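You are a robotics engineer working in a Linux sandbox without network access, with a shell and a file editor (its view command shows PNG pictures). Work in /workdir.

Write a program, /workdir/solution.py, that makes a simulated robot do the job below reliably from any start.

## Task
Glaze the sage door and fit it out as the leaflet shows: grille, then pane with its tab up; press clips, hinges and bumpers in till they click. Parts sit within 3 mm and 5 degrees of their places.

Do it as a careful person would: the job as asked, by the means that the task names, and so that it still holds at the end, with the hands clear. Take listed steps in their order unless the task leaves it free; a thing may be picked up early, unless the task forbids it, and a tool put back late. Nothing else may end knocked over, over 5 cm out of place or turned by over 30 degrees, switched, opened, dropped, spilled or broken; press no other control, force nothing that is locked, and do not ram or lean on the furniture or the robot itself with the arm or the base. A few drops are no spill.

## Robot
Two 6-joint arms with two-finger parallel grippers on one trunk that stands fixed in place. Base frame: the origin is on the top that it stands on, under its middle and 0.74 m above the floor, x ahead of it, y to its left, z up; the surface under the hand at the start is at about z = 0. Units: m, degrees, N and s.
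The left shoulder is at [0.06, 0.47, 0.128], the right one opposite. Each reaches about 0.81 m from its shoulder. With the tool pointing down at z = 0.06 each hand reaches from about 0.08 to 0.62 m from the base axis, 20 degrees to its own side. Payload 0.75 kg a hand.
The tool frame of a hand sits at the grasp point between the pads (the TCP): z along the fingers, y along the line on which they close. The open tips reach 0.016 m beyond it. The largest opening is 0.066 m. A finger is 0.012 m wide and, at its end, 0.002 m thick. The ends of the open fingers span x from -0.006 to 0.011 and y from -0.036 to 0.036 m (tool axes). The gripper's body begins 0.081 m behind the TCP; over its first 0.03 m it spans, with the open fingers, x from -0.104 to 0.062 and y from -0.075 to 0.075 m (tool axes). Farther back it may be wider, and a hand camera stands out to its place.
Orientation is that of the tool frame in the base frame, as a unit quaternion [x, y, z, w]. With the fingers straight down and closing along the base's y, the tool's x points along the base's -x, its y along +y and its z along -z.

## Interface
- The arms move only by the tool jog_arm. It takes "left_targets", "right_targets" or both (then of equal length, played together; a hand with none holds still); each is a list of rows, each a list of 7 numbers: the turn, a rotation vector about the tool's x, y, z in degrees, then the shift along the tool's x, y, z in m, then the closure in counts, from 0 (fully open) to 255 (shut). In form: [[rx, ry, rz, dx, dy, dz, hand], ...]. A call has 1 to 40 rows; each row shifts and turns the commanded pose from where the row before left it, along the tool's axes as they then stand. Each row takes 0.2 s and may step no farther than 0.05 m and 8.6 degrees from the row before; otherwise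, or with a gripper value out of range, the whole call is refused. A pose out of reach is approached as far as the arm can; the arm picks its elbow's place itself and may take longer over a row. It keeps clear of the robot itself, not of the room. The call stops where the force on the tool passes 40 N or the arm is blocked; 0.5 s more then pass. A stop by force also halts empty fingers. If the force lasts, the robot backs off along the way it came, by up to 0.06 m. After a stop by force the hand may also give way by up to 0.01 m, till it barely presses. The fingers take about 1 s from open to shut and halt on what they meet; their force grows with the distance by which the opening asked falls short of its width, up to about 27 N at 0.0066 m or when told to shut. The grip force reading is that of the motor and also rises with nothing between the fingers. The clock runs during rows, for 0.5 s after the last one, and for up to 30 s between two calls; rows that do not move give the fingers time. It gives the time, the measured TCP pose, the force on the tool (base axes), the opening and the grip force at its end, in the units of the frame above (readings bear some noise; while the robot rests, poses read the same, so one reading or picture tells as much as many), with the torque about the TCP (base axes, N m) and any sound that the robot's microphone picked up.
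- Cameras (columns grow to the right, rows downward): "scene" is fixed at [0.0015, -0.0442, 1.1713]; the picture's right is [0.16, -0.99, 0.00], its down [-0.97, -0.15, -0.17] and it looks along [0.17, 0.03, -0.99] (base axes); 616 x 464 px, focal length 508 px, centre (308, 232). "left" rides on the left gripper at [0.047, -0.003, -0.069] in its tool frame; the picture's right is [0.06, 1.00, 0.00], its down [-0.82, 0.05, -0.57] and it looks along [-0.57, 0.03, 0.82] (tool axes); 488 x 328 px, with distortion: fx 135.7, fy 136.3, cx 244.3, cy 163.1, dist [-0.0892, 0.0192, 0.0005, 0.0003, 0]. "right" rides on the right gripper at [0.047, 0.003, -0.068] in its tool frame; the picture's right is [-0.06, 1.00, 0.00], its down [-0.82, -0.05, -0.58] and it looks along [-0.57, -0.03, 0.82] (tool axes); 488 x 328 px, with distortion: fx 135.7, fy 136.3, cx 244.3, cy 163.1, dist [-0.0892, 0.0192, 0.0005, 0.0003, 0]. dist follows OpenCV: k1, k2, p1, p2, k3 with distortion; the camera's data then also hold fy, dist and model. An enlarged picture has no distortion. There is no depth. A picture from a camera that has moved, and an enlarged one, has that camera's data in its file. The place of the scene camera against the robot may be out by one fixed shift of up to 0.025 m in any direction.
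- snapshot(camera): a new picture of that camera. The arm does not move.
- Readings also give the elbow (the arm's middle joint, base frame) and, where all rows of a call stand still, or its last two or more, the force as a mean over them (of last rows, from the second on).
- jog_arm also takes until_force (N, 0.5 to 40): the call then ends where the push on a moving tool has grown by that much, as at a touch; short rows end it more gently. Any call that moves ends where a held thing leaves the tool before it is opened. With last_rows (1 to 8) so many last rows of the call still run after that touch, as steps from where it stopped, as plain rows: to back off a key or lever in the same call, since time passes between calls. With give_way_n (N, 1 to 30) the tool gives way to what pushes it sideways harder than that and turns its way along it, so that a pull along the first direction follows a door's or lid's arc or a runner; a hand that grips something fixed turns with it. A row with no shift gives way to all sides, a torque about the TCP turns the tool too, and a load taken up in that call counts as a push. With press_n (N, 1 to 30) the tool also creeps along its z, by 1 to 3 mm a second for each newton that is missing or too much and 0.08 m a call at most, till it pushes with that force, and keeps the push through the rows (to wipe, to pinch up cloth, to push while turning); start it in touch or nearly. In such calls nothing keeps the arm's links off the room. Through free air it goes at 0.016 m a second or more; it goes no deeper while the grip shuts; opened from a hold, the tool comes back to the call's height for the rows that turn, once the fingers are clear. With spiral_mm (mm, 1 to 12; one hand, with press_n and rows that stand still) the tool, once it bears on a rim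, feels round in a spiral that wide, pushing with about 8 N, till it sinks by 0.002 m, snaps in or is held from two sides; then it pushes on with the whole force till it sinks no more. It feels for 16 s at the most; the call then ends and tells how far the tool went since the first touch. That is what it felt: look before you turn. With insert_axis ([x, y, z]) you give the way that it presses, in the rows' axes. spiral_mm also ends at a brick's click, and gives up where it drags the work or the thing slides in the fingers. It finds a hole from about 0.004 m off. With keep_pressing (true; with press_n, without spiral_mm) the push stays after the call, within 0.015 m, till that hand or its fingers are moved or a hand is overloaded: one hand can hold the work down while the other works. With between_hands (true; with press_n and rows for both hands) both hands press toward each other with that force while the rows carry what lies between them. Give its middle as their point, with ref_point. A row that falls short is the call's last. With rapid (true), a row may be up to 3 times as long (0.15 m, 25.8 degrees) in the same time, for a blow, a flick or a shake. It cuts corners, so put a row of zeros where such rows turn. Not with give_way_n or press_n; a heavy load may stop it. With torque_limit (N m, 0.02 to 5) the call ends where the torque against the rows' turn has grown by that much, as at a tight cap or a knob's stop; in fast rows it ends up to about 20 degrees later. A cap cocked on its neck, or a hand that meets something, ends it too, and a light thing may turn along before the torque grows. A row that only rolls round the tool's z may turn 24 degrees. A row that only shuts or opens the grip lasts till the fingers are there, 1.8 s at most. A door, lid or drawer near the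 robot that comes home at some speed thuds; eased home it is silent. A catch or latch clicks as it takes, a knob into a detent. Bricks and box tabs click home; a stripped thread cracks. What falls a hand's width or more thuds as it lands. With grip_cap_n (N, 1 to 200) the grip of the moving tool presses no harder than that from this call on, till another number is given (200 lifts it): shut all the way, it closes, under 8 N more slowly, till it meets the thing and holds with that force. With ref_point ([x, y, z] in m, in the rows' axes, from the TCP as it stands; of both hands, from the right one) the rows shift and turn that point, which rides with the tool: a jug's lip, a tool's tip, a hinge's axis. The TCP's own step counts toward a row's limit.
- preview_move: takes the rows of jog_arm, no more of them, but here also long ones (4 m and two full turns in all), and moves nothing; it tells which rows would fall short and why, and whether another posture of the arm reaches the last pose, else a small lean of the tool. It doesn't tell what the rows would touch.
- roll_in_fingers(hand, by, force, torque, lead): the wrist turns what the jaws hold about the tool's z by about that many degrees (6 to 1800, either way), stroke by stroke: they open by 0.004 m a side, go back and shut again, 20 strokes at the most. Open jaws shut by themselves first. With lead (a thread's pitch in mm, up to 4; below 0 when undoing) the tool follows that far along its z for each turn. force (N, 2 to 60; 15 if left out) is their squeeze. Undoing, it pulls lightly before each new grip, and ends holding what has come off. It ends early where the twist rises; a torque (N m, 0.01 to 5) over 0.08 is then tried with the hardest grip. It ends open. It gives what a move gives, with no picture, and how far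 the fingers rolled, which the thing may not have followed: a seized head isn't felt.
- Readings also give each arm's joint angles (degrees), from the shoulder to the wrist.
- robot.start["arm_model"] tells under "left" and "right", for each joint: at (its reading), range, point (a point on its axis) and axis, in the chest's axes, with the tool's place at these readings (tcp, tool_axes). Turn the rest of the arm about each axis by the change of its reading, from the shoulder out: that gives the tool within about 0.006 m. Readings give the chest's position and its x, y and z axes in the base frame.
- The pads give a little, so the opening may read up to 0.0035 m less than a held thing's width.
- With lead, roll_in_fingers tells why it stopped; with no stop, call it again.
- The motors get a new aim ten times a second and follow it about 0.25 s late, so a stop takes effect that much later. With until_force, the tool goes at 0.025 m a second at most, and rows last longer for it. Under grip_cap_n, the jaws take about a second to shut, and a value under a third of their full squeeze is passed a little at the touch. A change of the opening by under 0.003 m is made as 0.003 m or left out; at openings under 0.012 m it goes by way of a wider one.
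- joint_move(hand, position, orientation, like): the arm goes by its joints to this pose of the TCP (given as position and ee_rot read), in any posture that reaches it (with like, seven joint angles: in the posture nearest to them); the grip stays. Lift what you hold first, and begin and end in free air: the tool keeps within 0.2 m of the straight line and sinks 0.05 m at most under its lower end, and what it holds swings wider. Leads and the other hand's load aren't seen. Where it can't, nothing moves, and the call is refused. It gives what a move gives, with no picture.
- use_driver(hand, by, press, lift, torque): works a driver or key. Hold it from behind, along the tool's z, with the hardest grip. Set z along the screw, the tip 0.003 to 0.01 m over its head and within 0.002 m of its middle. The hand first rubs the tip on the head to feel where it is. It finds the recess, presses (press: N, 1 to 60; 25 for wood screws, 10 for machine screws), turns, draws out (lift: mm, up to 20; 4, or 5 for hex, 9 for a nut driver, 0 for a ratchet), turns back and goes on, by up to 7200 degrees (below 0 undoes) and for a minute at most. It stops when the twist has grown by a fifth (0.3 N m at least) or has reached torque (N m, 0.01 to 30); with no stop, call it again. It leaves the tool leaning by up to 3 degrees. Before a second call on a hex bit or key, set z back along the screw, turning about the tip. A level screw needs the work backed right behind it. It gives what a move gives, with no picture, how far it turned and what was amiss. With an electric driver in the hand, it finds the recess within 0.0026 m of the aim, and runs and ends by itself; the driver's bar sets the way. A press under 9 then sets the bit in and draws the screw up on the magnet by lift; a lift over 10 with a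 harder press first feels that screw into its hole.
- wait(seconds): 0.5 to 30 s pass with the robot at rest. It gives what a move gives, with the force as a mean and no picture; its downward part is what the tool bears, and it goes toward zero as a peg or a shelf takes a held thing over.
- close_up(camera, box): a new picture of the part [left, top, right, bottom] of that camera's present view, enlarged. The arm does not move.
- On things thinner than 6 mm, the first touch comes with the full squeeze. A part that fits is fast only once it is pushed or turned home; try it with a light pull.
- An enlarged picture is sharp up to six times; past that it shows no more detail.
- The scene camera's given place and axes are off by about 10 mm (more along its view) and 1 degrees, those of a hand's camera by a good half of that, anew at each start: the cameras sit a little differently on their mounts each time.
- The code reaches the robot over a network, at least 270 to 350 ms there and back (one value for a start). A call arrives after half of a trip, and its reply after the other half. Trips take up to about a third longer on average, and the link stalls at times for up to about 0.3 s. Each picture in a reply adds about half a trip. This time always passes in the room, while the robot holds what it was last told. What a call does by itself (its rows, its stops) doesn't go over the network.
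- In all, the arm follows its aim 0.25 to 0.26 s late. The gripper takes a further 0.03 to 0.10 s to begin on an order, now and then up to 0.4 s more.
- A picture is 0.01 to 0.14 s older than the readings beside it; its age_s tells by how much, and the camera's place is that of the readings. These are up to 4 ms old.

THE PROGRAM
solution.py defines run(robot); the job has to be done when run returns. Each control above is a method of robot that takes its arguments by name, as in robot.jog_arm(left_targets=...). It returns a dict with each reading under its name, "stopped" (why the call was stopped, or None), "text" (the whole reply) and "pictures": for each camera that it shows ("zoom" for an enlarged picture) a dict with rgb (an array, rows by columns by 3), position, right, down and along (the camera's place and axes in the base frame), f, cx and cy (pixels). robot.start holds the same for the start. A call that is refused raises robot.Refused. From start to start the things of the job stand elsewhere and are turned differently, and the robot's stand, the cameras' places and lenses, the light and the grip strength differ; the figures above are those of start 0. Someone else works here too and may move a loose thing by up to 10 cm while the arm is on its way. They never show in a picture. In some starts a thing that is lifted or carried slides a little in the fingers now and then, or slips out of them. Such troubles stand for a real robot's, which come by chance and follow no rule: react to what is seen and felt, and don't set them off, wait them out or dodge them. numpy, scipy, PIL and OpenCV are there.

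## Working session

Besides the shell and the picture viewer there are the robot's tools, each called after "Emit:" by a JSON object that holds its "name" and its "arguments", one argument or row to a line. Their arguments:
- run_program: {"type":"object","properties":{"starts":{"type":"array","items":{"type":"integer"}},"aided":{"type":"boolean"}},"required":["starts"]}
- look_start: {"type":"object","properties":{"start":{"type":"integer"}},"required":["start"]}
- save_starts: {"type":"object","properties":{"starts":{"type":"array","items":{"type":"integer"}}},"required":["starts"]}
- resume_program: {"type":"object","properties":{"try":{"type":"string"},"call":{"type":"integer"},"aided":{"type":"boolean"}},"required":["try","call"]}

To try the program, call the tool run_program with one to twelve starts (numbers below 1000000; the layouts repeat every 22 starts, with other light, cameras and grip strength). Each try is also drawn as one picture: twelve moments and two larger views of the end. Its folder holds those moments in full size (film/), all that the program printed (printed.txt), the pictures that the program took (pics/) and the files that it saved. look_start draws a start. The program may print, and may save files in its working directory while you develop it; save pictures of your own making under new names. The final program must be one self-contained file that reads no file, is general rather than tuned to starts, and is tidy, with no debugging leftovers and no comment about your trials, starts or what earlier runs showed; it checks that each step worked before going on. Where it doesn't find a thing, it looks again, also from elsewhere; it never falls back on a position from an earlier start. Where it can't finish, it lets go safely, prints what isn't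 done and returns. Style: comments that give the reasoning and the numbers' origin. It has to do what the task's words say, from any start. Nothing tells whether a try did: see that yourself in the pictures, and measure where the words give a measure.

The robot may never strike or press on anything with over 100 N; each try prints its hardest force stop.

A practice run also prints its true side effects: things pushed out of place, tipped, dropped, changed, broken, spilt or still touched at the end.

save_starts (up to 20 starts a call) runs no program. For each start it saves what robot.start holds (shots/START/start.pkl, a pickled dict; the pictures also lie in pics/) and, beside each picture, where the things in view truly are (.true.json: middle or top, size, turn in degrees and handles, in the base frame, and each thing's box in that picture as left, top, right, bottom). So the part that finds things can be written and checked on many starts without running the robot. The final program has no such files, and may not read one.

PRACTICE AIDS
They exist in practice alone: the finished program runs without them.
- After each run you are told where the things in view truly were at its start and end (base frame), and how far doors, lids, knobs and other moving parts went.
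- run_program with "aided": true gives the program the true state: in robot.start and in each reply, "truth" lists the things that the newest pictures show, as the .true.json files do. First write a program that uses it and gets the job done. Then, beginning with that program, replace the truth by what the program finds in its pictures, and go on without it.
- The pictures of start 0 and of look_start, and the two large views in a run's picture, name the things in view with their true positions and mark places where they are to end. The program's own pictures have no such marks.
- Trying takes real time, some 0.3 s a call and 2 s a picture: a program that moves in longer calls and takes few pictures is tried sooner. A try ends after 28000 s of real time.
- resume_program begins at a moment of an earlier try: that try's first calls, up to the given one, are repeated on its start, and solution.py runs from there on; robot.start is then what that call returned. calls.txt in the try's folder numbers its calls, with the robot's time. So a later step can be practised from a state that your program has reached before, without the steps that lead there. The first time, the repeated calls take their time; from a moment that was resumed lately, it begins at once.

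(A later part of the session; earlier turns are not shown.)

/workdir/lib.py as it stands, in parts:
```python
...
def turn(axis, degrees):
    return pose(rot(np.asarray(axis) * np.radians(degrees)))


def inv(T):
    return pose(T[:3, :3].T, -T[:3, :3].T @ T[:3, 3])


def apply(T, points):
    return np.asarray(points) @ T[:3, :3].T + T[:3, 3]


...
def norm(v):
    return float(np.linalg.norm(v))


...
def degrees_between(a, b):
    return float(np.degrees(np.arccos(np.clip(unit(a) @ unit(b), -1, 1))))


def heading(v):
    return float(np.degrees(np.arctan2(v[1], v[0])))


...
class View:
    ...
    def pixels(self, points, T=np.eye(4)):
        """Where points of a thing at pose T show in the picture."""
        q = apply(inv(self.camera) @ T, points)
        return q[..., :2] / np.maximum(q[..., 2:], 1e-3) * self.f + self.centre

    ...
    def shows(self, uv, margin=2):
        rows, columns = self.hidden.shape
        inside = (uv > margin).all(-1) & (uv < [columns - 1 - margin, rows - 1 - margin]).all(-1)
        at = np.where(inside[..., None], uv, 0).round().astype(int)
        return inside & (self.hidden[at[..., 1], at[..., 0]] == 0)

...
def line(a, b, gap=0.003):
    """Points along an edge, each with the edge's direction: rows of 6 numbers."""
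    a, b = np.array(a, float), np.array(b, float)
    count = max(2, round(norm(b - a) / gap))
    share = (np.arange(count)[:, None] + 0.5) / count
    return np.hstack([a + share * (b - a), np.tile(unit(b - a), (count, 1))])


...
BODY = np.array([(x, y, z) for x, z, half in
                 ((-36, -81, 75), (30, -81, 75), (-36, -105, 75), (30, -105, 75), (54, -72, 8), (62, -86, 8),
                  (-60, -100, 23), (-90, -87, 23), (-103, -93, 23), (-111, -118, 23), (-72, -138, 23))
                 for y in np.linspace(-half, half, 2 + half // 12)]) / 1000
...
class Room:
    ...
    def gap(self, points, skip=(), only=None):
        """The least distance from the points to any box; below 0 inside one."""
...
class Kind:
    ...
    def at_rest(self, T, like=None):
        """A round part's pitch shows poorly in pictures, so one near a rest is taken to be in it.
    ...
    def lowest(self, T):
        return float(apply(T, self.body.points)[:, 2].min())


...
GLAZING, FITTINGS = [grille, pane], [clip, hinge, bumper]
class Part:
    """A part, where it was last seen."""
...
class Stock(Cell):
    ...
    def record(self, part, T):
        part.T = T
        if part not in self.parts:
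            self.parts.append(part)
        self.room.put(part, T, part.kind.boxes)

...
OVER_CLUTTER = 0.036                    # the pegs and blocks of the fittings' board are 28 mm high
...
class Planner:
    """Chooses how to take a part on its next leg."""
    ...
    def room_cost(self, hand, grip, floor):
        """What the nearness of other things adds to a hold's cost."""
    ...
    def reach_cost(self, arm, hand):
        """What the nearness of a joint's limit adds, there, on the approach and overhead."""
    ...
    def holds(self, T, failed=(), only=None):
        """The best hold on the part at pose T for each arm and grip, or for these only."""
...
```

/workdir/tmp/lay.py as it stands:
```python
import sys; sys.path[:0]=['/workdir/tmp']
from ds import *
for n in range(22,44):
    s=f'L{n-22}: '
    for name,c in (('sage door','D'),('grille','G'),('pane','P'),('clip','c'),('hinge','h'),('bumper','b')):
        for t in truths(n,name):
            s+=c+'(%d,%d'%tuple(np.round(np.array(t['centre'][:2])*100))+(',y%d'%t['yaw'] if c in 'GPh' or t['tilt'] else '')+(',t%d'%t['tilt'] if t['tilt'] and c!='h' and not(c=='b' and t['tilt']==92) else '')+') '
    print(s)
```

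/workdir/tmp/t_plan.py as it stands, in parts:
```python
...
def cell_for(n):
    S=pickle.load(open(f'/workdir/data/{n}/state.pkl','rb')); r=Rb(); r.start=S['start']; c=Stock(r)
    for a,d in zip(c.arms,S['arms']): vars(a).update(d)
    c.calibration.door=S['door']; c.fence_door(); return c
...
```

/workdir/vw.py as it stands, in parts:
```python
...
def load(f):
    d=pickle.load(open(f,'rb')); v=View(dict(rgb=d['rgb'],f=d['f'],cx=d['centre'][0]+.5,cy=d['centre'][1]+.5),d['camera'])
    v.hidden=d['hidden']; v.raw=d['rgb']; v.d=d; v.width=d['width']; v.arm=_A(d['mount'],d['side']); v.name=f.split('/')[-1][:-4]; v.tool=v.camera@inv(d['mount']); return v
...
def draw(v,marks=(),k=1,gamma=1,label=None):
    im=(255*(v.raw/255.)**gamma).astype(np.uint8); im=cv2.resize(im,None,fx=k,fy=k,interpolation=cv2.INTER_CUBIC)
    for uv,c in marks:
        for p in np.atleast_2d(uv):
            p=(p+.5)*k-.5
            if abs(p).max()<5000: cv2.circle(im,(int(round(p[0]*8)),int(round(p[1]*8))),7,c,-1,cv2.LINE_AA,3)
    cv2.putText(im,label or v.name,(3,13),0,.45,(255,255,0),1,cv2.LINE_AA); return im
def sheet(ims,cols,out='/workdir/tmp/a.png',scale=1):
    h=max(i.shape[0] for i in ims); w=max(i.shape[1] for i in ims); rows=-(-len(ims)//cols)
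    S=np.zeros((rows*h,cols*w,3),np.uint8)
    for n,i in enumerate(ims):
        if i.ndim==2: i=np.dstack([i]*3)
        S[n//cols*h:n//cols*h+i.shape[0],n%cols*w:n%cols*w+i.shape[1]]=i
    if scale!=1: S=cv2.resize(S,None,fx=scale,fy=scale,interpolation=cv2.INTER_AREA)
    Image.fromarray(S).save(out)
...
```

View /workdir/runs/029_start22/film.png

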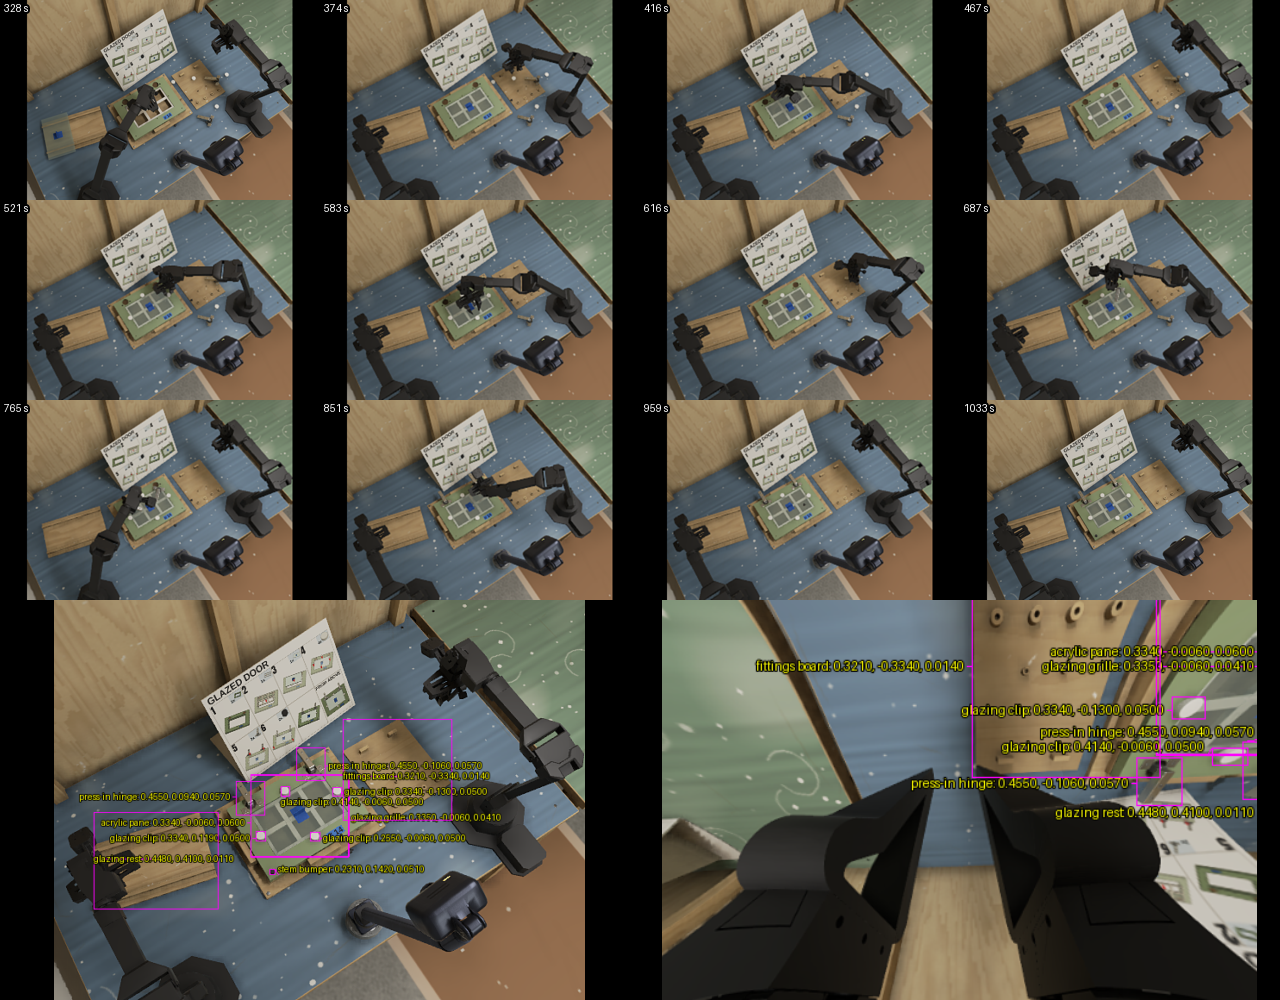

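```bash
cd /workdir && cat tmp/t_plan.py tmp/ds.py; ls data/22 | head -50; ls data/*/parts.pkl; python3 tmp/lay.py | cut -c1-260
```

```text
import sys,time; sys.path[:0]=['/workdir/tmp']
from ds import *
class Rb: pass
def cell_for(n):
    S=pickle.load(open(f'/workdir/data/{n}/state.pkl','rb')); r=Rb(); r.start=S['start']; c=Stock(r)
    for a,d in zip(c.arms,S['arms']): vars(a).update(d)
    c.calibration.door=S['door']; c.fence_door(); return c
def parts_for(n,c):
    for kind in GLAZING+FITTINGS:
        for f in sorted(glob.glob(f'/workdir/data/{n}/v*_{kind.name}*a.pkl')):
            v=load(f); at=np.array(v.d['truth']['centre'])+off(n)
            if kind in FITTINGS and at[2]<.03: hide_frame(v,c.door)
            fit=identify(v,kind,at,.012); c.record(Part(kind,fit.T),fit.T)
def desc(h):
    if h is None: return None
    H=h.T@h.grip.pose; t=degrees_between(H[:3,2],-Z)*(1 if H[2,0]<0 else -1)
    return f"{h.arm.side[0]} t{t:.0f} c{h.cost:.1f}"+(' stem' if h.grip.cost==4 else '')
if __name__=='__main__':
  for n in map(int,sys.argv[1:]):
    c=cell_for(n)
    try: P=pickle.load(open(f'/workdir/data/{n}/parts.pkl','rb')); [c.record(Part(globals()[k],T),T) for k,T in P]
    except FileNotFoundError:
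        parts_for(n,c); pickle.dump([(p.kind.name,p.T) for p in c.parts],open(f'/workdir/data/{n}/parts.pkl','wb'))
    t0=time.time(); out=f'L{n-22}: '
    for p in c.parts:
        if p.kind in FITTINGS and c.over_door(p.middle):
            cost,a,b=Planner(c,p).aside(); out+=f'[aside {desc(a)}>{desc(b)}] '
            if b: c.record(p,b.T)
    for seat in c.seats:
        free=[p for p in c.parts if p.kind is seat.kind and not p.seat]
        if not free: out+='(none) '; continue
        rank=sum(s.T[1,3]<seat.T[1,3] for s in c.seats if s.kind is seat.kind and not s.part)
        p=sorted(free,key=lambda p:p.middle[1])[min(rank,len(free)-1)]; out+=p.kind.name[0]+'['
        for k in range(4):
            cost,a,b,last=Planner(c,p).toward(c.door@seat.T); out+=f'{desc(a)}>{desc(b)}'+('' if last else '; ')
            if b is None: out+='!!!!'; break
            c.record(p,b.T)
            if last: break
        out+='] '; p.seat=seat; seat.part=p
    print(out,'%.0fs'%(time.time()-t0),flush=True)
import sys; sys.path[:0]=['/workdir']
from vw import *
def truths(n,name):
    tr=[]
    for t in pickle.load(open(f'/workdir/data/{n}/things.pkl','rb'))['things']:
        if name in t['name'] and 'centre' in t and not any(norm(np.array(t['centre'])-u['centre'])<.008 for u in tr): tr.append(t)
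    return tr
def off(n):
    d=[t for t in truths(n,'sage door')][0]['centre']; return (door(n)[:3,3]-d)*[1,1,0]
def door(n): return pickle.load(open(f'/workdir/data/{n}/things.pkl','rb'))['door']
K={k.name:k for k in GLAZING+FITTINGS}
def over(v,k,T,label,size=None):
    e=k.shape.edges(apply(inv(T),v.camera[:3,3])); uv=v.pixels(e[:,:3],T); im=draw(v,[(uv[v.shows(uv)],(255,0,0))],label=' ')
    if size: im=cv2.getRectSubPix(im,(size,size),tuple(v.pixels(k.middle,T)))
    cv2.putText(im,label,(3,13),0,.45,(255,255,0),1,cv2.LINE_AA); return im
calls.txt
film
film.png
log.txt
mycalls.txt
parts.pkl
pics
printed.txt
solution.py
state.pkl
things.pkl
v056_survey.pkl
v058_survey.pkl
v060_survey.pkl
v062_survey.pkl
v064_survey.pkl
v067_survey.pkl
v069_survey.pkl
v071_survey.pkl
v073_survey.pkl
v075_survey.pkl
v077_survey.pkl
v079_survey.pkl
v081_survey.pkl
v083_survey.pkl
v085_survey.pkl
v087_survey.pkl
v089_clip1a.pkl
v091_clip1b.pkl
v093_hinge2a.pkl
v095_hinge2b.pkl
v097_clip3a.pkl
v099_clip3b.pkl
v101_clip4a.pkl
v103_clip4b.pkl
v105_hinge5a.pkl
v107_hinge5b.pkl
v109_bumper6a.pkl
v111_bumper6b.pkl
v113_clip7a.pkl
v115_clip7b.pkl
v117_bumper8a.pkl
v119_bumper8b.pkl
v122_grille9a.pkl
v124_grille9b.pkl
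v126_pane10a.pkl
v128_pane10b.pkl
data/22/parts.pkl
data/25/parts.pkl
data/26/parts.pkl
data/28/parts.pkl
data/30/parts.pkl
data/32/parts.pkl
data/38/parts.pkl
data/39/parts.pkl
data/41/parts.pkl
data/43/parts.pkl
L0: D(34,0) G(43,32,y-13) P(47,50,y-13) c(41,-21) c(36,-33) c(14,-34) c(28,-51) h(12,-24,y-55) h(29,-41,y-46) b(18,-8,y175) b(25,-24,y174) 
L1: D(34,10) G(35,41,y-6) P(37,59,y-6) c(23,-25) c(13,4) c(13,-33) c(36,-22) h(44,-23,y160) h(13,-6,y51) b(30,-34,y-27) b(38,-38,y-3) 
L2: D(34,0) G(29,31,y-6) P(31,49,y-6) c(26,-28) c(12,-6) c(46,-41) c(13,-28) h(36,-27,y152) h(25,-41,y-3) b(37,0,y40) b(32,-50,y-93) 
L3: D(34,10) G(38,42,y11) P(35,59,y11) c(20,-41) c(14,-25) c(36,-12,y51,t180) c(42,-26) h(33,-32,y-117) h(16,-16,y88) b(14,-22,y-96) b(53,-38,y17) 
L4: D(28,14) G(32,48,y-1) P(32,66,y-1) c(8,-6) c(8,-12) c(9,-23) c(18,-20) h(22,-41,y134) h(47,-14,y6) b(12,6,y81) b(12,-34,y-135) 
L5: D(34,10) G(36,45,y25) P(28,61,y25) c(14,-5) c(13,-27) c(13,-32) c(12,-20) h(47,-18,y-141) h(26,-38,y-86) b(31,-35,y89) b(10,-12,y-162) 
L6: D(34,0) G(35,32,y6) P(33,50,y6) c(35,-46) c(14,-34) c(30,-24) c(22,-48) h(45,-35,y105) h(10,-17,y-163) b(35,-11,y114) b(3,-22,y123) 
L7: D(34,10) G(40,43,y16) P(36,60,y16) c(13,-28) c(46,-13) c(35,-26) c(16,-35) h(16,-15,y-133) h(44,-28,y101) b(35,-40,y-128) b(20,-5,y142) 
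L8: D(34,-10) G(24,22,y-18) P(29,39,y-18) c(12,-15) c(19,-32) c(31,-56) c(22,-60) h(3,-29,y54) h(39,-48,y-178) b(23,-36,y170) b(48,-48,y15) 
L9: D(34,4) G(32,40,y-18) P(37,56,y-18) c(46,-22) c(16,-20) c(30,-41) c(15,-16) h(37,-40,y0) h(48,-36,y-76) b(6,-17,y-53) b(31,-24,y-70) 
L10: D(34,-10) G(33,21,y-9) P(36,38,y-9) c(42,-56) c(30,-37) c(13,-19) c(34,-51) h(45,-41,y40) h(26,-62,y25) b(17,-61,y-18) b(25,-33,y95,t180) 
L11: D(34,10) G(36,42,y25) P(28,58,y25) c(30,-37) c(18,-37) c(30,-12,y62,t154) c(25,-34) h(3,-17,y40) h(36,-24,y50) b(28,13,y-90) b(47,-38,y-154) 
L12: D(28,0) G(33,31,y-1) P(33,48,y-1) c(36,-28) c(27,-24) c(22,-27) c(11,-21) h(46,-29,y-107) h(40,-51,y-171) b(22,-40,y149) b(29,-45,y-65) 
L13: D(34,4) G(36,36,y-3) P(37,53,y-3) c(15,-26) c(14,-8) c(15,-20) c(49,-33) h(42,-25,y61) h(32,-39,y46) b(11,-2,y-37) b(27,-23,y44) 
L14: D(34,4) G(39,36,y5) P(38,53,y5) c(24,-19) c(45,-20,y-161,t94) c(36,-40) c(35,-32) h(16,-7,y6) h(5,-31,y-100) b(8,-16,y152) b(39,-33,y71) 
L15: D(34,10) G(37,42,y1) P(36,59,y1) c(34,-34) c(12,-12) c(14,6,y-174,t180) c(21,-40) h(43,-41,y146) h(11,-23,y-35) b(11,-1,y-102) b(36,-20,y134) 
L16: D(34,10) G(43,42,y7) P(41,59,y7) c(14,1) c(36,-15) c(14,5) c(44,-12,y74,t180) h(19,-27,y128) h(48,-30,y168) b(42,-35,y-157) b(32,5,y-29) 
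L17: D(34,10) G(31,41,y5) P(30,59,y5) c(14,13,y97,t180) c(40,-16) c(21,-36) c(39,-26) h(15,-25,y108) h(52,-29,y54) b(15,-2,y-92) b(10,-17,y124) 
L18: D(34,14) G(40,48,y-8) P(42,65,y-8) c(30,-30) c(29,-26) c(46,-9,y142,t180) c(30,-35) h(28,-10,y86) h(38,-22,y-174) b(7,5,y162) b(30,-20,y-103) 
L19: D(28,4) G(31,35,y-4) P(32,52,y-4) c(11,-22) c(42,-35) c(18,-21,y148,t41) c(10,-16) h(27,-47,y131) h(39,-19,y93) b(9,13,y113) b(22,-4,y-164) 
L20: D(34,-10) G(36,23,y-4) P(38,41,y-4) c(47,-42) c(42,-32,y-5,t180) c(15,-58) c(46,-47) h(5,-17,y97) h(30,-47,y144) b(23,-59,y79) b(34,-20,y125) 
L21: D(34,10) G(34,42,y7) P(32,60,y7) c(40,-26) c(13,-9,y87,t180) c(14,-14) c(17,-33) h(38,-12,y89) h(29,-37,y106) b(17,-17,y178,t180) b(23,-28,y-109) 
```

```bash
cd /workdir && export OMP_NUM_THREADS=1 OPENBLAS_NUM_THREADS=1 && (python3 tmp/t_plan.py 22 23 24 25 26 27 28 29 30 31 32 > tmp/p1.txt 2>&1 & python3 tmp/t_plan.py 33 34 35 36 37 38 39 40 41 42 43 > tmp/p2.txt 2>&1; wait); cat tmp/p1.txt tmp/p2.txt | python3 -c "
import sys,re
for l in sys.stdin:
    items=re.findall(r'(\w?\[[^\]]*\])',l)
    print(l[:4],' '.join(i for i in items if 'None' in i or 'aside' in i or any(float(c)>2.9 for c in re.findall(r'c(\d+\.\d)',i)) or i.count(';')>1), 'relays',l.count(';'))
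"
```

```text
L0:  b[None>None!!!!] relays 2
L1:  b[r t-32 c0.6>r t60 c4.7] relays 1
L2:  [aside l t-3 c0.2>l t-3 c0.0] relays 2
L3:   relays 4
L4:  c[l t45 c3.2>l t45 c1.3] h[None>None!!!!] b[l t-18 c3.5>l t-18 c0.2; l t47 c1.4>l t-45 c1.3] relays 2
L5:  h[r t-21 c5.3>r t15 c0.5] relays 3
L6:  [aside None>None] b[None>None!!!!] b[None>None!!!!] relays 1
L7:  b[None>None!!!!] relays 2
L8:  h[None>None!!!!] relays 2
L9:   relays 2
L10:  relays 1
L11: [aside l t15 c7.3 stem>l t2 c4.0 stem] h[None>None!!!!] relays 0
L12: b[r t-32 c0.6>r t60 c3.8] relays 2
L13:  relays 2
L14: h[None>None!!!!] relays 3
L15: c[r t40 c3.4>r t-47 c1.4; l t48 c1.4>l t-45 c1.3] b[None>None!!!!] relays 2
L16: [aside l t2 c0.0>l t2 c0.0] relays 2
L17: b[r t-15 c7.0 stem>r t-2 c4.0 stem; l t47 c1.4>l t-45 c1.3] relays 4
L18: b[l t33 c3.2>l t33 c0.7; l t47 c1.4>l t-45 c1.3] relays 3
L19: [aside r t-28 c6.5 stem>r t-28 c4.5 stem] b[None>None!!!!] relays 2
L20: [aside r t-27 c0.5>r t-27 c0.5] c[None>None!!!!] relays 2
L21:  relays 3
```

```bash
cd /workdir && cat > tmp/t_why.py <<'EOF'
import sys; sys.path[:0]=['/workdir/tmp']
from t_plan import *
from collections import Counter
def nm(k): return k if isinstance(k,str) else k.kind.name
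for n in map(int,sys.argv[1:]):
    c=cell_for(n); [c.record(Part(globals()[k],T),T) for k,T in pickle.load(open(f'/workdir/data/{n}/parts.pkl','rb'))]
    for p in c.parts:
        if p.kind not in FITTINGS: continue
        pl=Planner(c,p); H=pl.holds(p.T); best=min([h.cost for h in H.values()],default=99)
        if best<2.5: continue
        T=p.kind.at_rest(p.T); floor=p.kind.lowest(T); why=Counter(); rows=[]
        for g in p.kind.grips:
            for spin in range(0,360,p.kind.symmetry):
                h=T@turn(Z,spin)@g.pose
                tilt=degrees_between(h[:3,2],-Z); roll=np.degrees(np.arcsin(min(1,abs(h[2,1]))))
                if tilt>=72 or roll>=32: continue
                r=min(pl.reach_cost(a,h) for a in c.arms); rc=pl.room_cost(h,g,floor)
                f=apply(h,g.fingers); f[:,2]=np.maximum(f[:,2],f[:,2].min()+.003); b=apply(h,BODY)
                gf=min((c.room.gap(f,only=[k]),nm(k)) for k in c.room.boxes if k is not p); gb=min((c.room.gap(b,only=[k]),nm(k)) for k in c.room.boxes if k is not p)
                why[('reach' if r==np.inf else '')+(' F:'+gf[1] if gf[0]<.0005 else '')+(' B:'+gb[1] if gb[0]<.005 else '')+(' low' if b[:,2].min()<OVER_CLUTTER else '')]+=1
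        print(f'L{n-22}',p.kind.name,'at',(p.middle*1e3).round(),'door',(apply(inv(c.door),p.middle)*1e3).round()[:2],'xhead %.0f pitch %.0f zhead %.0f'%(heading(T[:3,0]),degrees_between(T[:3,2],Z),heading(T[:3,2])),'best %.1f'%best,len(H),why.most_common(5))
EOF
export OMP_NUM_THREADS=1 OPENBLAS_NUM_THREADS=1; (python3 tmp/t_why.py 22 26 27 28 29 30 > tmp/w1.txt 2>&1 & python3 tmp/t_why.py 33 36 37 39 40 41 42 > tmp/w2.txt 2>&1; wait); cat tmp/w1.txt tmp/w2.txt
```

```text
L0 bumper at [178. -79.   6.] door [-156.  -72.] xhead -94 pitch 92 zhead 86 best 99.0 0 [(' F:jig', 58), ('reach F:jig', 57), ('reach F:jig B:table low', 41), (' F:jig B:door low', 38), ('reach F:jig low', 36)]
L4 hinge at [ 465. -143.   15.] door [ 181. -288.] xhead 97 pitch 21 zhead 95 best 99.0 0 [(' F:leaflet B:leaflet', 25), (' F:leaflet B:leaflet low', 7), ('reach F:leaflet B:leaflet', 7), ('reach F:leaflet B:leaflet low', 3)]
L4 bumper at [118.  62.   5.] door [-166.  -82.] xhead -8 pitch 92 zhead 172 best 3.5 1 [('reach F:pole B:pole low', 32), ('reach', 31), (' F:jig B:door low', 30), (' F:jig B:table low', 29), ('reach F:table B:pole low', 23)]
L5 hinge at [ 257. -386.   17.] door [ -77. -480.] xhead 11 pitch 28 zhead -41 best 3.6 16 [('', 16), ('reach', 8), ("reach B:arms' feet", 7), (' low', 7), (' B:table low', 4)]
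L6 bumper at [  30. -217.    4.] door [-309. -212.] xhead -58 pitch 92 zhead 122 best 99.0 0 [('reach F:table B:table low', 75), ('reach F:table', 64), ('reach', 58), ('reach F:table low', 50), ("reach F:table B:arms' feet low", 19)]
L6 bumper at [ 358. -115.   16.] door [  19. -107.] xhead -66 pitch 92 zhead 114 best 99.0 0 [(' F:door', 138), (' F:jig B:table low', 44), (' F:jig B:door low', 25), (' F:jig B:jig low', 20), (' F:jig low', 18)]
L7 bumper at [198. -47.  17.] door [-138. -142.] xhead -38 pitch 92 zhead 142 best 99.0 0 [(' F:door', 101), ('reach F:jig', 25), ('reach F:jig B:table low', 24), (' F:door B:table low', 22), (' F:door B:door low', 22)]
L8 hinge at [  30. -289.   12.] door [-305. -185.] xhead 144 pitch 21 zhead 144 best 99.0 0 [('reach', 27), ('reach B:table low', 5), ('reach low', 5), ("reach F:arms' feet B:arms' feet", 4), ("reach F:arms' feet", 1)]
L11 hinge at [  32. -167.   14.] door [-304. -264.] xhead 130 pitch 21 zhead 131 best 99.0 0 [('reach', 29), ('reach B:pole low', 4), ('reach B:table low', 3), ('reach B:pole', 3), ('reach low', 3)]
L11 bumper at [284. 136.  16.] door [-51.  38.] xhead 91 pitch 92 zhead -89 best 7.3 2 [(' F:door', 104), (' F:door B:door low', 34), ('reach F:door B:door low', 25), (' F:door B:table low', 24), (' F:jig', 22)]
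L14 hinge at [  54. -311.   15.] door [-287. -358.] xhead -11 pitch 20 zhead -4 best 99.0 0 [('reach', 24), ("reach F:arms' feet B:arms' feet low", 9), ("reach B:arms' feet", 7), ("reach F:arms' feet B:table low", 1), ("reach F:arms' feet B:arms' feet", 1)]
L14 hinge at [165. -68.  15.] door [-176. -115.] xhead 94 pitch 21 zhead 115 best 2.6 4 [('reach', 28), ('reach B:table low', 4), ('', 4), ('reach low', 4), ('reach B:door low', 2)]
L15 bumper at [107. -13.   6.] door [-227. -107.] xhead 78 pitch 92 zhead -102 best 99.0 0 [('reach B:pole', 53), ('reach F:table B:table low', 46), ('reach', 36), ('reach F:table B:pole low', 21), (' F:table B:table low', 16)]
L17 bumper at [147. -24.   5.] door [-184. -117.] xhead 88 pitch 92 zhead -92 best 7.0 6 [('reach', 49), ('reach F:table B:table low', 37), (' F:jig B:table low', 23), ('reach F:table', 20), ('reach F:table low', 19)]
L18 bumper at [79. 54.  5.] door [-265.  -94.] xhead -18 pitch 92 zhead 162 best 3.1 4 [('reach F:pole B:pole low', 50), ('reach F:pole B:pole', 40), (' F:table B:table low', 38), ('reach B:pole', 25), ('reach', 21)]
L19 bumper at [218. -42.  18.] door [-65. -88.] xhead 16 pitch 92 zhead -164 best 6.1 4 [(' F:door', 107), ('reach F:door', 59), ('reach F:door low', 31), ('reach F:door B:table low', 28), (' F:door B:door low', 22)]
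L19 bumper at [ 92. 129.   6.] door [-190.   84.] xhead -67 pitch 92 zhead 113 best 99.0 0 [('reach', 76), ('reach F:table B:table low', 40), ('reach F:table low', 28), ('reach F:table B:pole low', 17), ('reach F:table', 17)]
L20 clip at [ 149. -586.    9.] door [-184. -478.] xhead 0 pitch 0 zhead 0 best 99.0 0 [("reach F:arms' feet", 194), ("reach F:arms' feet B:arms' feet", 162), ("reach F:arms' feet B:arms' feet low", 114), ("reach F:arms' feet B:table low", 47), (" F:arms' feet B:table low", 46)]
```

```bash
cd /workdir && python3 - <<'EOF'
import json,glob,numpy as np
for n in range(22):
    T={}
    for f in glob.glob(f'shots/{n}/**/*.true.json',recursive=True):
        d=json.load(open(f)); d=d['things'] if isinstance(d,dict) else d
        for t in d:
            if t['name'] in('leaflet','sage door','fittings board') and ('centre' in t): T[t['name']]=t
    if n==0: print(T['leaflet'])
    D=np.array(T['sage door']['centre']); L=T.get('leaflet'); B=T.get('fittings board')
    print(n, L and ((np.array(L['centre'])-D)*1e3).round()[:2], L and [v for k,v in L.items() if 'turn' in k or 'yaw' in k], B and ((np.array(B['centre'])-D)*1e3).round()[:2], B and [v for k,v in B.items() if 'turn' in k or 'yaw' in k])
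EOF
ls shots/4 shots/4/pics shots/20/pics
```

```text
{'name': 'leaflet', 'centre': [0.635, -0.132, 0.133], 'size': [0.42, 0.193, 0.265], 'yaw': -83.0, 'tilt': 0, 'foot_top_z': [0.0, 0.265], 'box': [122, 176, 263, 298]}
0 [ 300. -127.] [-83.0] [ -13. -329.] [-90.0]
1 [307.  24.] [-85.0] [  24. -370.] [-104.0]
2 [299.  59.] [-83.0] [ -20. -335.] [-90.0]
3 [308.  59.] [-88.0] [ -20. -335.] [-90.0]
4 [296.  45.] [-93.0] [ -20. -335.] [-90.0]
5 [ 307. -108.] [-88.0] [ -17. -351.] [-84.0]
6 None None [ -20. -335.] [-90.0]
7 [290. -46.] [-87.0] [ -20. -335.] [-90.0]
8 None None [ -20. -335.] [-90.0]
9 None None [ -20. -335.] [-90.0]
10 None None [ -20. -335.] [-90.0]
11 [301. -80.] [-94.0] [ -20. -335.] [-90.0]
12 None None [  46. -360.] [-99.0]
13 [298.  -6.] [-92.0] [  10. -386.] [-70.0]
14 [ 307. -103.] [-82.0] [   9. -360.] [-97.0]
15 [274. -16.] [-93.0] [  56. -365.] [-96.0]
16 [318.  -6.] [-90.0] [  19. -357.] [-80.0]
17 [299.  25.] [-85.0] [  56. -331.] [-91.0]
18 [313. -38.] [-88.0] [ -25. -340.] [-89.0]
19 [ 311. -109.] [-89.0] [ -20. -335.] [-90.0]
20 None None [ -20. -335.] [-90.0]
21 [ 284. -130.] [-95.0] [ -20. -335.] [-90.0]
shots/20/pics:
000_left.json
000_left.png
000_left.true.json
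000_right.json
000_right.png
000_right.true.json
000_scene.json
000_scene.png
000_scene.true.json

shots/4:
pics
start.pkl

shots/4/pics:
000_left.json
000_left.png
000_left.true.json
000_right.json
000_right.png
000_right.true.json
000_scene.json
000_scene.png
000_scene.true.json
```

```bash
cd /workdir && cat vw.py | head -60; cat > tmp/t_foot.py <<'EOF'
import sys; sys.path[:0]=['/workdir/tmp']
from ds import *
ims=[]
for n in (42,30,36):
    for tgt in ((.15,-.57,0),(.08,-.34,0)):
        vs=[load(f) for f in sorted(glob.glob(f'/workdir/data/{n}/v*.pkl'))]
        def sc(v):
            uv=v.pixels(np.array([tgt,(.06,-.47,0.02)])); return -(np.linalg.norm(uv-v.centre,axis=1).sum())-300*(v.f>400)
        v=max(vs,key=sc)
        pts=np.vstack([line((.165,-.575,0),(.165,-.365,0))[:,:3],line((-.1,-.575,0),(.165,-.575,0))[:,:3],line((-.1,-.365,0),(.165,-.365,0))[:,:3]])
        uv=v.pixels(pts); ims.append(draw(v,[(uv[v.shows(uv)],(255,0,0))],label=str(n)))
cv2.imwrite('/workdir/tmp/a.png',cv2.cvtColor(np.vstack([np.hstack(ims[k:k+2]) for k in (0,2,4)]),cv2.COLOR_RGB2BGR))
EOF
python3 tmp/t_foot.py
```

```text
import pickle,glob,sys; sys.path[:0]=['/workdir']
from lib import *
from PIL import Image,ImageDraw
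np.set_printoptions(precision=2,suppress=True,linewidth=200)
class _A:
    def __init__(s,m,side): s.m=m; s.side=side
    def mount(s): return s.m
def load(f):
    d=pickle.load(open(f,'rb')); v=View(dict(rgb=d['rgb'],f=d['f'],cx=d['centre'][0]+.5,cy=d['centre'][1]+.5),d['camera'])
    v.hidden=d['hidden']; v.raw=d['rgb']; v.d=d; v.width=d['width']; v.arm=_A(d['mount'],d['side']); v.name=f.split('/')[-1][:-4]; v.tool=v.camera@inv(d['mount']); return v
def loads(pat): return [load(f) for f in sorted(glob.glob(pat))]
def draw(v,marks=(),k=1,gamma=1,label=None):
    im=(255*(v.raw/255.)**gamma).astype(np.uint8); im=cv2.resize(im,None,fx=k,fy=k,interpolation=cv2.INTER_CUBIC)
    for uv,c in marks:
        for p in np.atleast_2d(uv):
            p=(p+.5)*k-.5
            if abs(p).max()<5000: cv2.circle(im,(int(round(p[0]*8)),int(round(p[1]*8))),7,c,-1,cv2.LINE_AA,3)
    cv2.putText(im,label or v.name,(3,13),0,.45,(255,255,0),1,cv2.LINE_AA); return im
def sheet(ims,cols,out='/workdir/tmp/a.png',scale=1):
    h=max(i.shape[0] for i in ims); w=max(i.shape[1] for i in ims); rows=-(-len(ims)//cols)
    S=np.zeros((rows*h,cols*w,3),np.uint8)
    for n,i in enumerate(ims):
        if i.ndim==2: i=np.dstack([i]*3)
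        S[n//cols*h:n//cols*h+i.shape[0],n%cols*w:n%cols*w+i.shape[1]]=i
    if scale!=1: S=cv2.resize(S,None,fx=scale,fy=scale,interpolation=cv2.INTER_AREA)
    Image.fromarray(S).save(out)
if __name__=='__main__':
    sheet([draw(v,gamma=float(sys.argv[4]) if len(sys.argv)>4 else 1) for v in loads(sys.argv[1])],int(sys.argv[2]),scale=float(sys.argv[3]) if len(sys.argv)>3 else 1)
def rect(v,T,xr,yr,k=4,gamma=1,grid=10):
    """plane z=0 of pose T; x to the right, y down; k px per mm"""
    x,y=np.meshgrid(np.arange(xr[0],xr[1],1/k),np.arange(yr[0],yr[1],1/k)); uv=v.pixels(np.dstack([x,y,0*x])/1000,T).astype(np.float32)
    im=cv2.remap((255*(v.raw/255.)**gamma).astype(np.uint8),uv[...,0],uv[...,1],cv2.INTER_CUBIC); o=im.copy()
    for a in range(-(-xr[0]//grid)*grid,xr[1],grid): cv2.line(o,(int((a-xr[0])*k),0),(int((a-xr[0])*k),9999),(255,0,0) if a==0 else (0,255,255),1); cv2.putText(im,str(a),(int((a-xr[0])*k)+1,10),0,.3,(255,255,0)); cv2.putText(o,str(a),(int((a-xr[0])*k)+1,10),0,.3,(255,255,0))
    for a in range(-(-yr[0]//grid)*grid,yr[1],grid): cv2.line(o,(0,int((a-yr[0])*k)),(9999,int((a-yr[0])*k)),(255,0,0) if a==0 else (0,255,255),1); cv2.putText(im,str(a),(0,int((a-yr[0])*k)),0,.3,(255,255,0)); cv2.putText(o,str(a),(0,int((a-yr[0])*k)),0,.3,(255,255,0))
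    return cv2.addWeighted(im,.7,o,.3,0)
def tri(pairs):
    A=np.zeros((3,3)); b=np.zeros(3); rays=[]
    for v,p in pairs:
        d=unit(v.camera[:3,:3]@np.r_[(np.array(p)-v.centre)/v.f,1]); M=np.eye(3)-np.outer(d,d); A+=M; b+=M@v.camera[:3,3]
    P=np.linalg.solve(A,b); return P,[round(norm(v.pixels(P)-p),1) for v,p in pairs]
```

View /workdir/tmp/a.png

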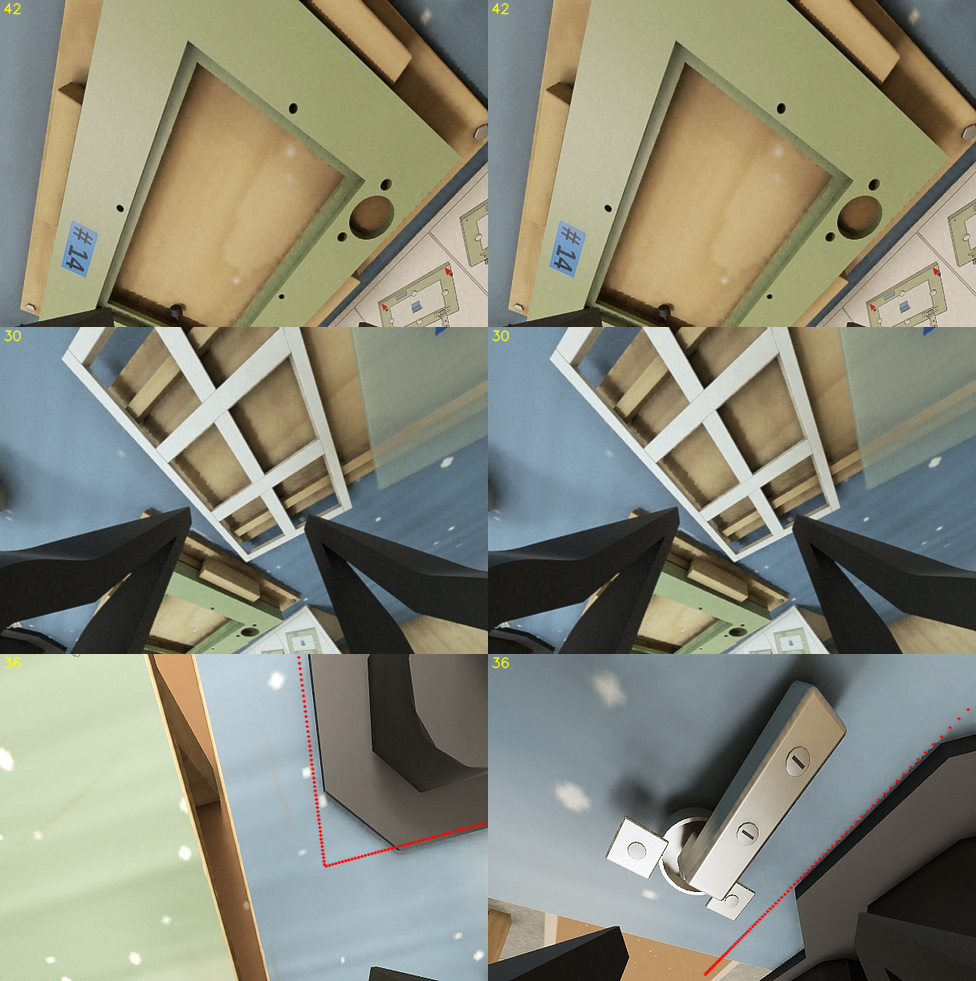

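```bash
cd /workdir && cat > tmp/t_foot.py <<'EOF'
import sys; sys.path[:0]=['/workdir/tmp']
from ds import *
C=[]
for n in range(22,44):
    for f in sorted(glob.glob(f'/workdir/data/{n}/v*_survey.pkl')+glob.glob(f'/workdir/data/{n}/v*a.pkl')+glob.glob(f'/workdir/data/{n}/v*b.pkl')):
        v=load(f)
        if v.d['side']!='right': continue
        pts=np.array([(x,y,z) for x in (.06,.11,.16) for y in (-.57,-.52,-.47,-.42,-.37) for z in (0,.06)])
        q=apply(inv(v.camera),pts); s=(v.shows(v.pixels(pts))&(q[:,2]>.02)).mean()
        if s>.3: C.append((s,n,v))
C.sort(key=lambda c:-c[0]); print([(round(s,2),n,v.name) for s,n,v in C[:30]])
def octo(a,c,z,back=None):
    P=[(a,-a+c),(a,a-c),(a-c,a),(-a+c,a),(-a,a-c),(-a,-a+c),(-a+c,-a),(a-c,-a)]
    return np.vstack([line((.06+P[k][0],-.47+P[k][1],z),(.06+P[k-1][0],-.47+P[k-1][1],z),.004)[:,:3] for k in range(8)])
ims=[]
for s,n,v in [C[k] for k in (0,3,8,14,22,30)]:
    ims.append(draw(v,[(v.pixels(octo(.102,.042,.01)),(255,0,0)),(v.pixels(octo(.065,.025,.01)),(0,255,0)),(v.pixels(octo(.065,.025,.075)),(255,255,0))],label=f'{n} {v.name}',gamma=.6))
sheet(ims,2)
EOF
python3 tmp/t_foot.py
```

```text
[(np.float64(0.57), 28, 'v087_survey'), (np.float64(0.53), 35, 'v087_survey'), (np.float64(0.53), 36, 'v087_survey'), (np.float64(0.4), 22, 'v087_survey'), (np.float64(0.4), 24, 'v087_survey'), (np.float64(0.4), 25, 'v087_survey'), (np.float64(0.4), 26, 'v087_survey'), (np.float64(0.4), 30, 'v087_survey'), (np.float64(0.4), 31, 'v087_survey'), (np.float64(0.4), 33, 'v087_survey'), (np.float64(0.4), 34, 'v087_survey'), (np.float64(0.4), 37, 'v087_survey'), (np.float64(0.4), 39, 'v087_survey'), (np.float64(0.4), 40, 'v087_survey'), (np.float64(0.4), 41, 'v087_survey'), (np.float64(0.4), 42, 'v087_survey'), (np.float64(0.4),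 43, 'v087_survey'), (np.float64(0.37), 23, 'v087_survey'), (np.float64(0.37), 27, 'v087_survey'), (np.float64(0.37), 29, 'v087_survey'), (np.float64(0.37), 32, 'v087_survey'), (np.float64(0.37), 38, 'v087_survey')]Traceback (most recent call last):
  File "/workdir/tmp/t_foot.py", line 16, in <module>
    for s,n,v in [C[k] for k in (0,3,8,14,22,30)]:
                  ~^^^
IndexError: list index out of range
```

View /workdir/tmp/a.png

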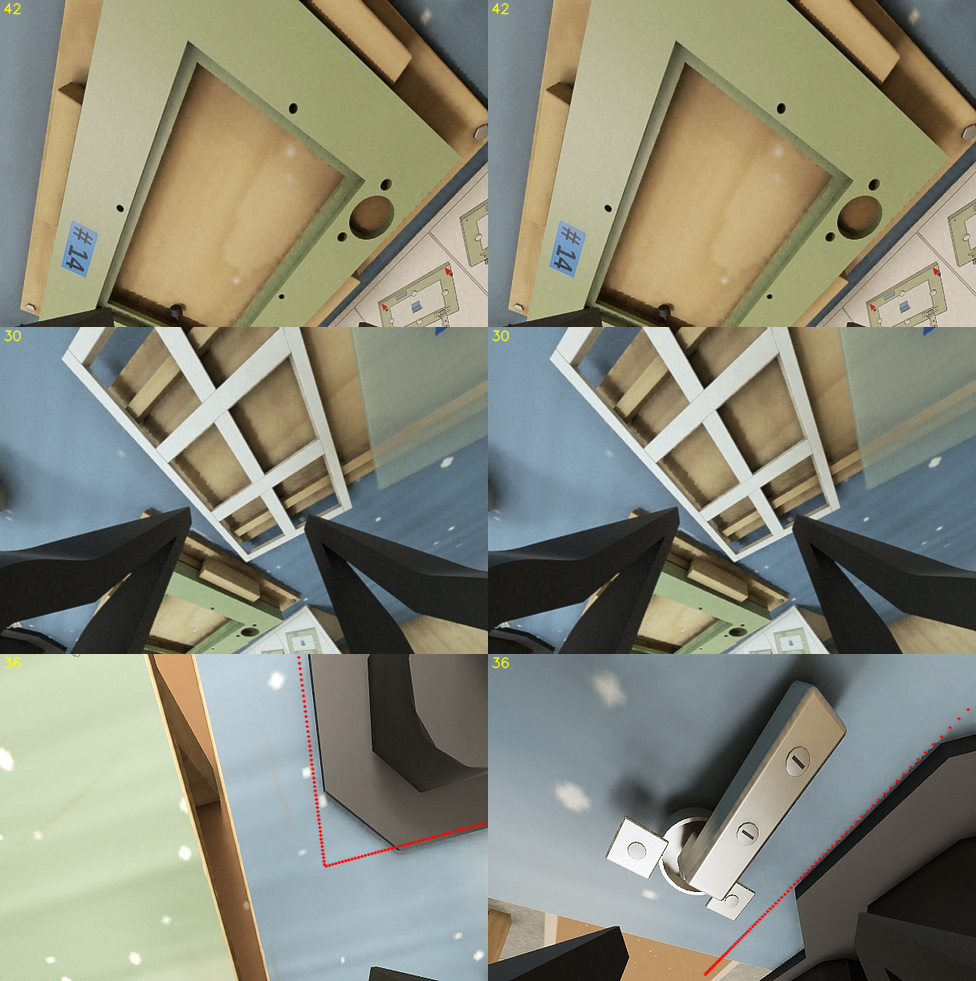

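```bash
cd /workdir && sed -i 's/for k in (0,3,8,14,22,30)/for k in (0,17)/; s/sheet(ims,2)/for f in sorted(glob.glob("\/workdir\/data\/42\/v*clip*.pkl")):\n    v=load(f)\n    if v.d["truth"]["centre"][0]<.2: ims.append(draw(v,[(v.pixels(octo(.102,.042,.01)),(255,0,0)),(v.pixels(octo(.065,.025,.01)),(0,255,0)),(v.pixels(octo(.065,.025,.075)),(255,255,0))],gamma=.6))\nsheet(ims,2)/; s/; print(\[(round.*$//' tmp/t_foot.py && python3 tmp/t_foot.py
```

```text
(no output)
```

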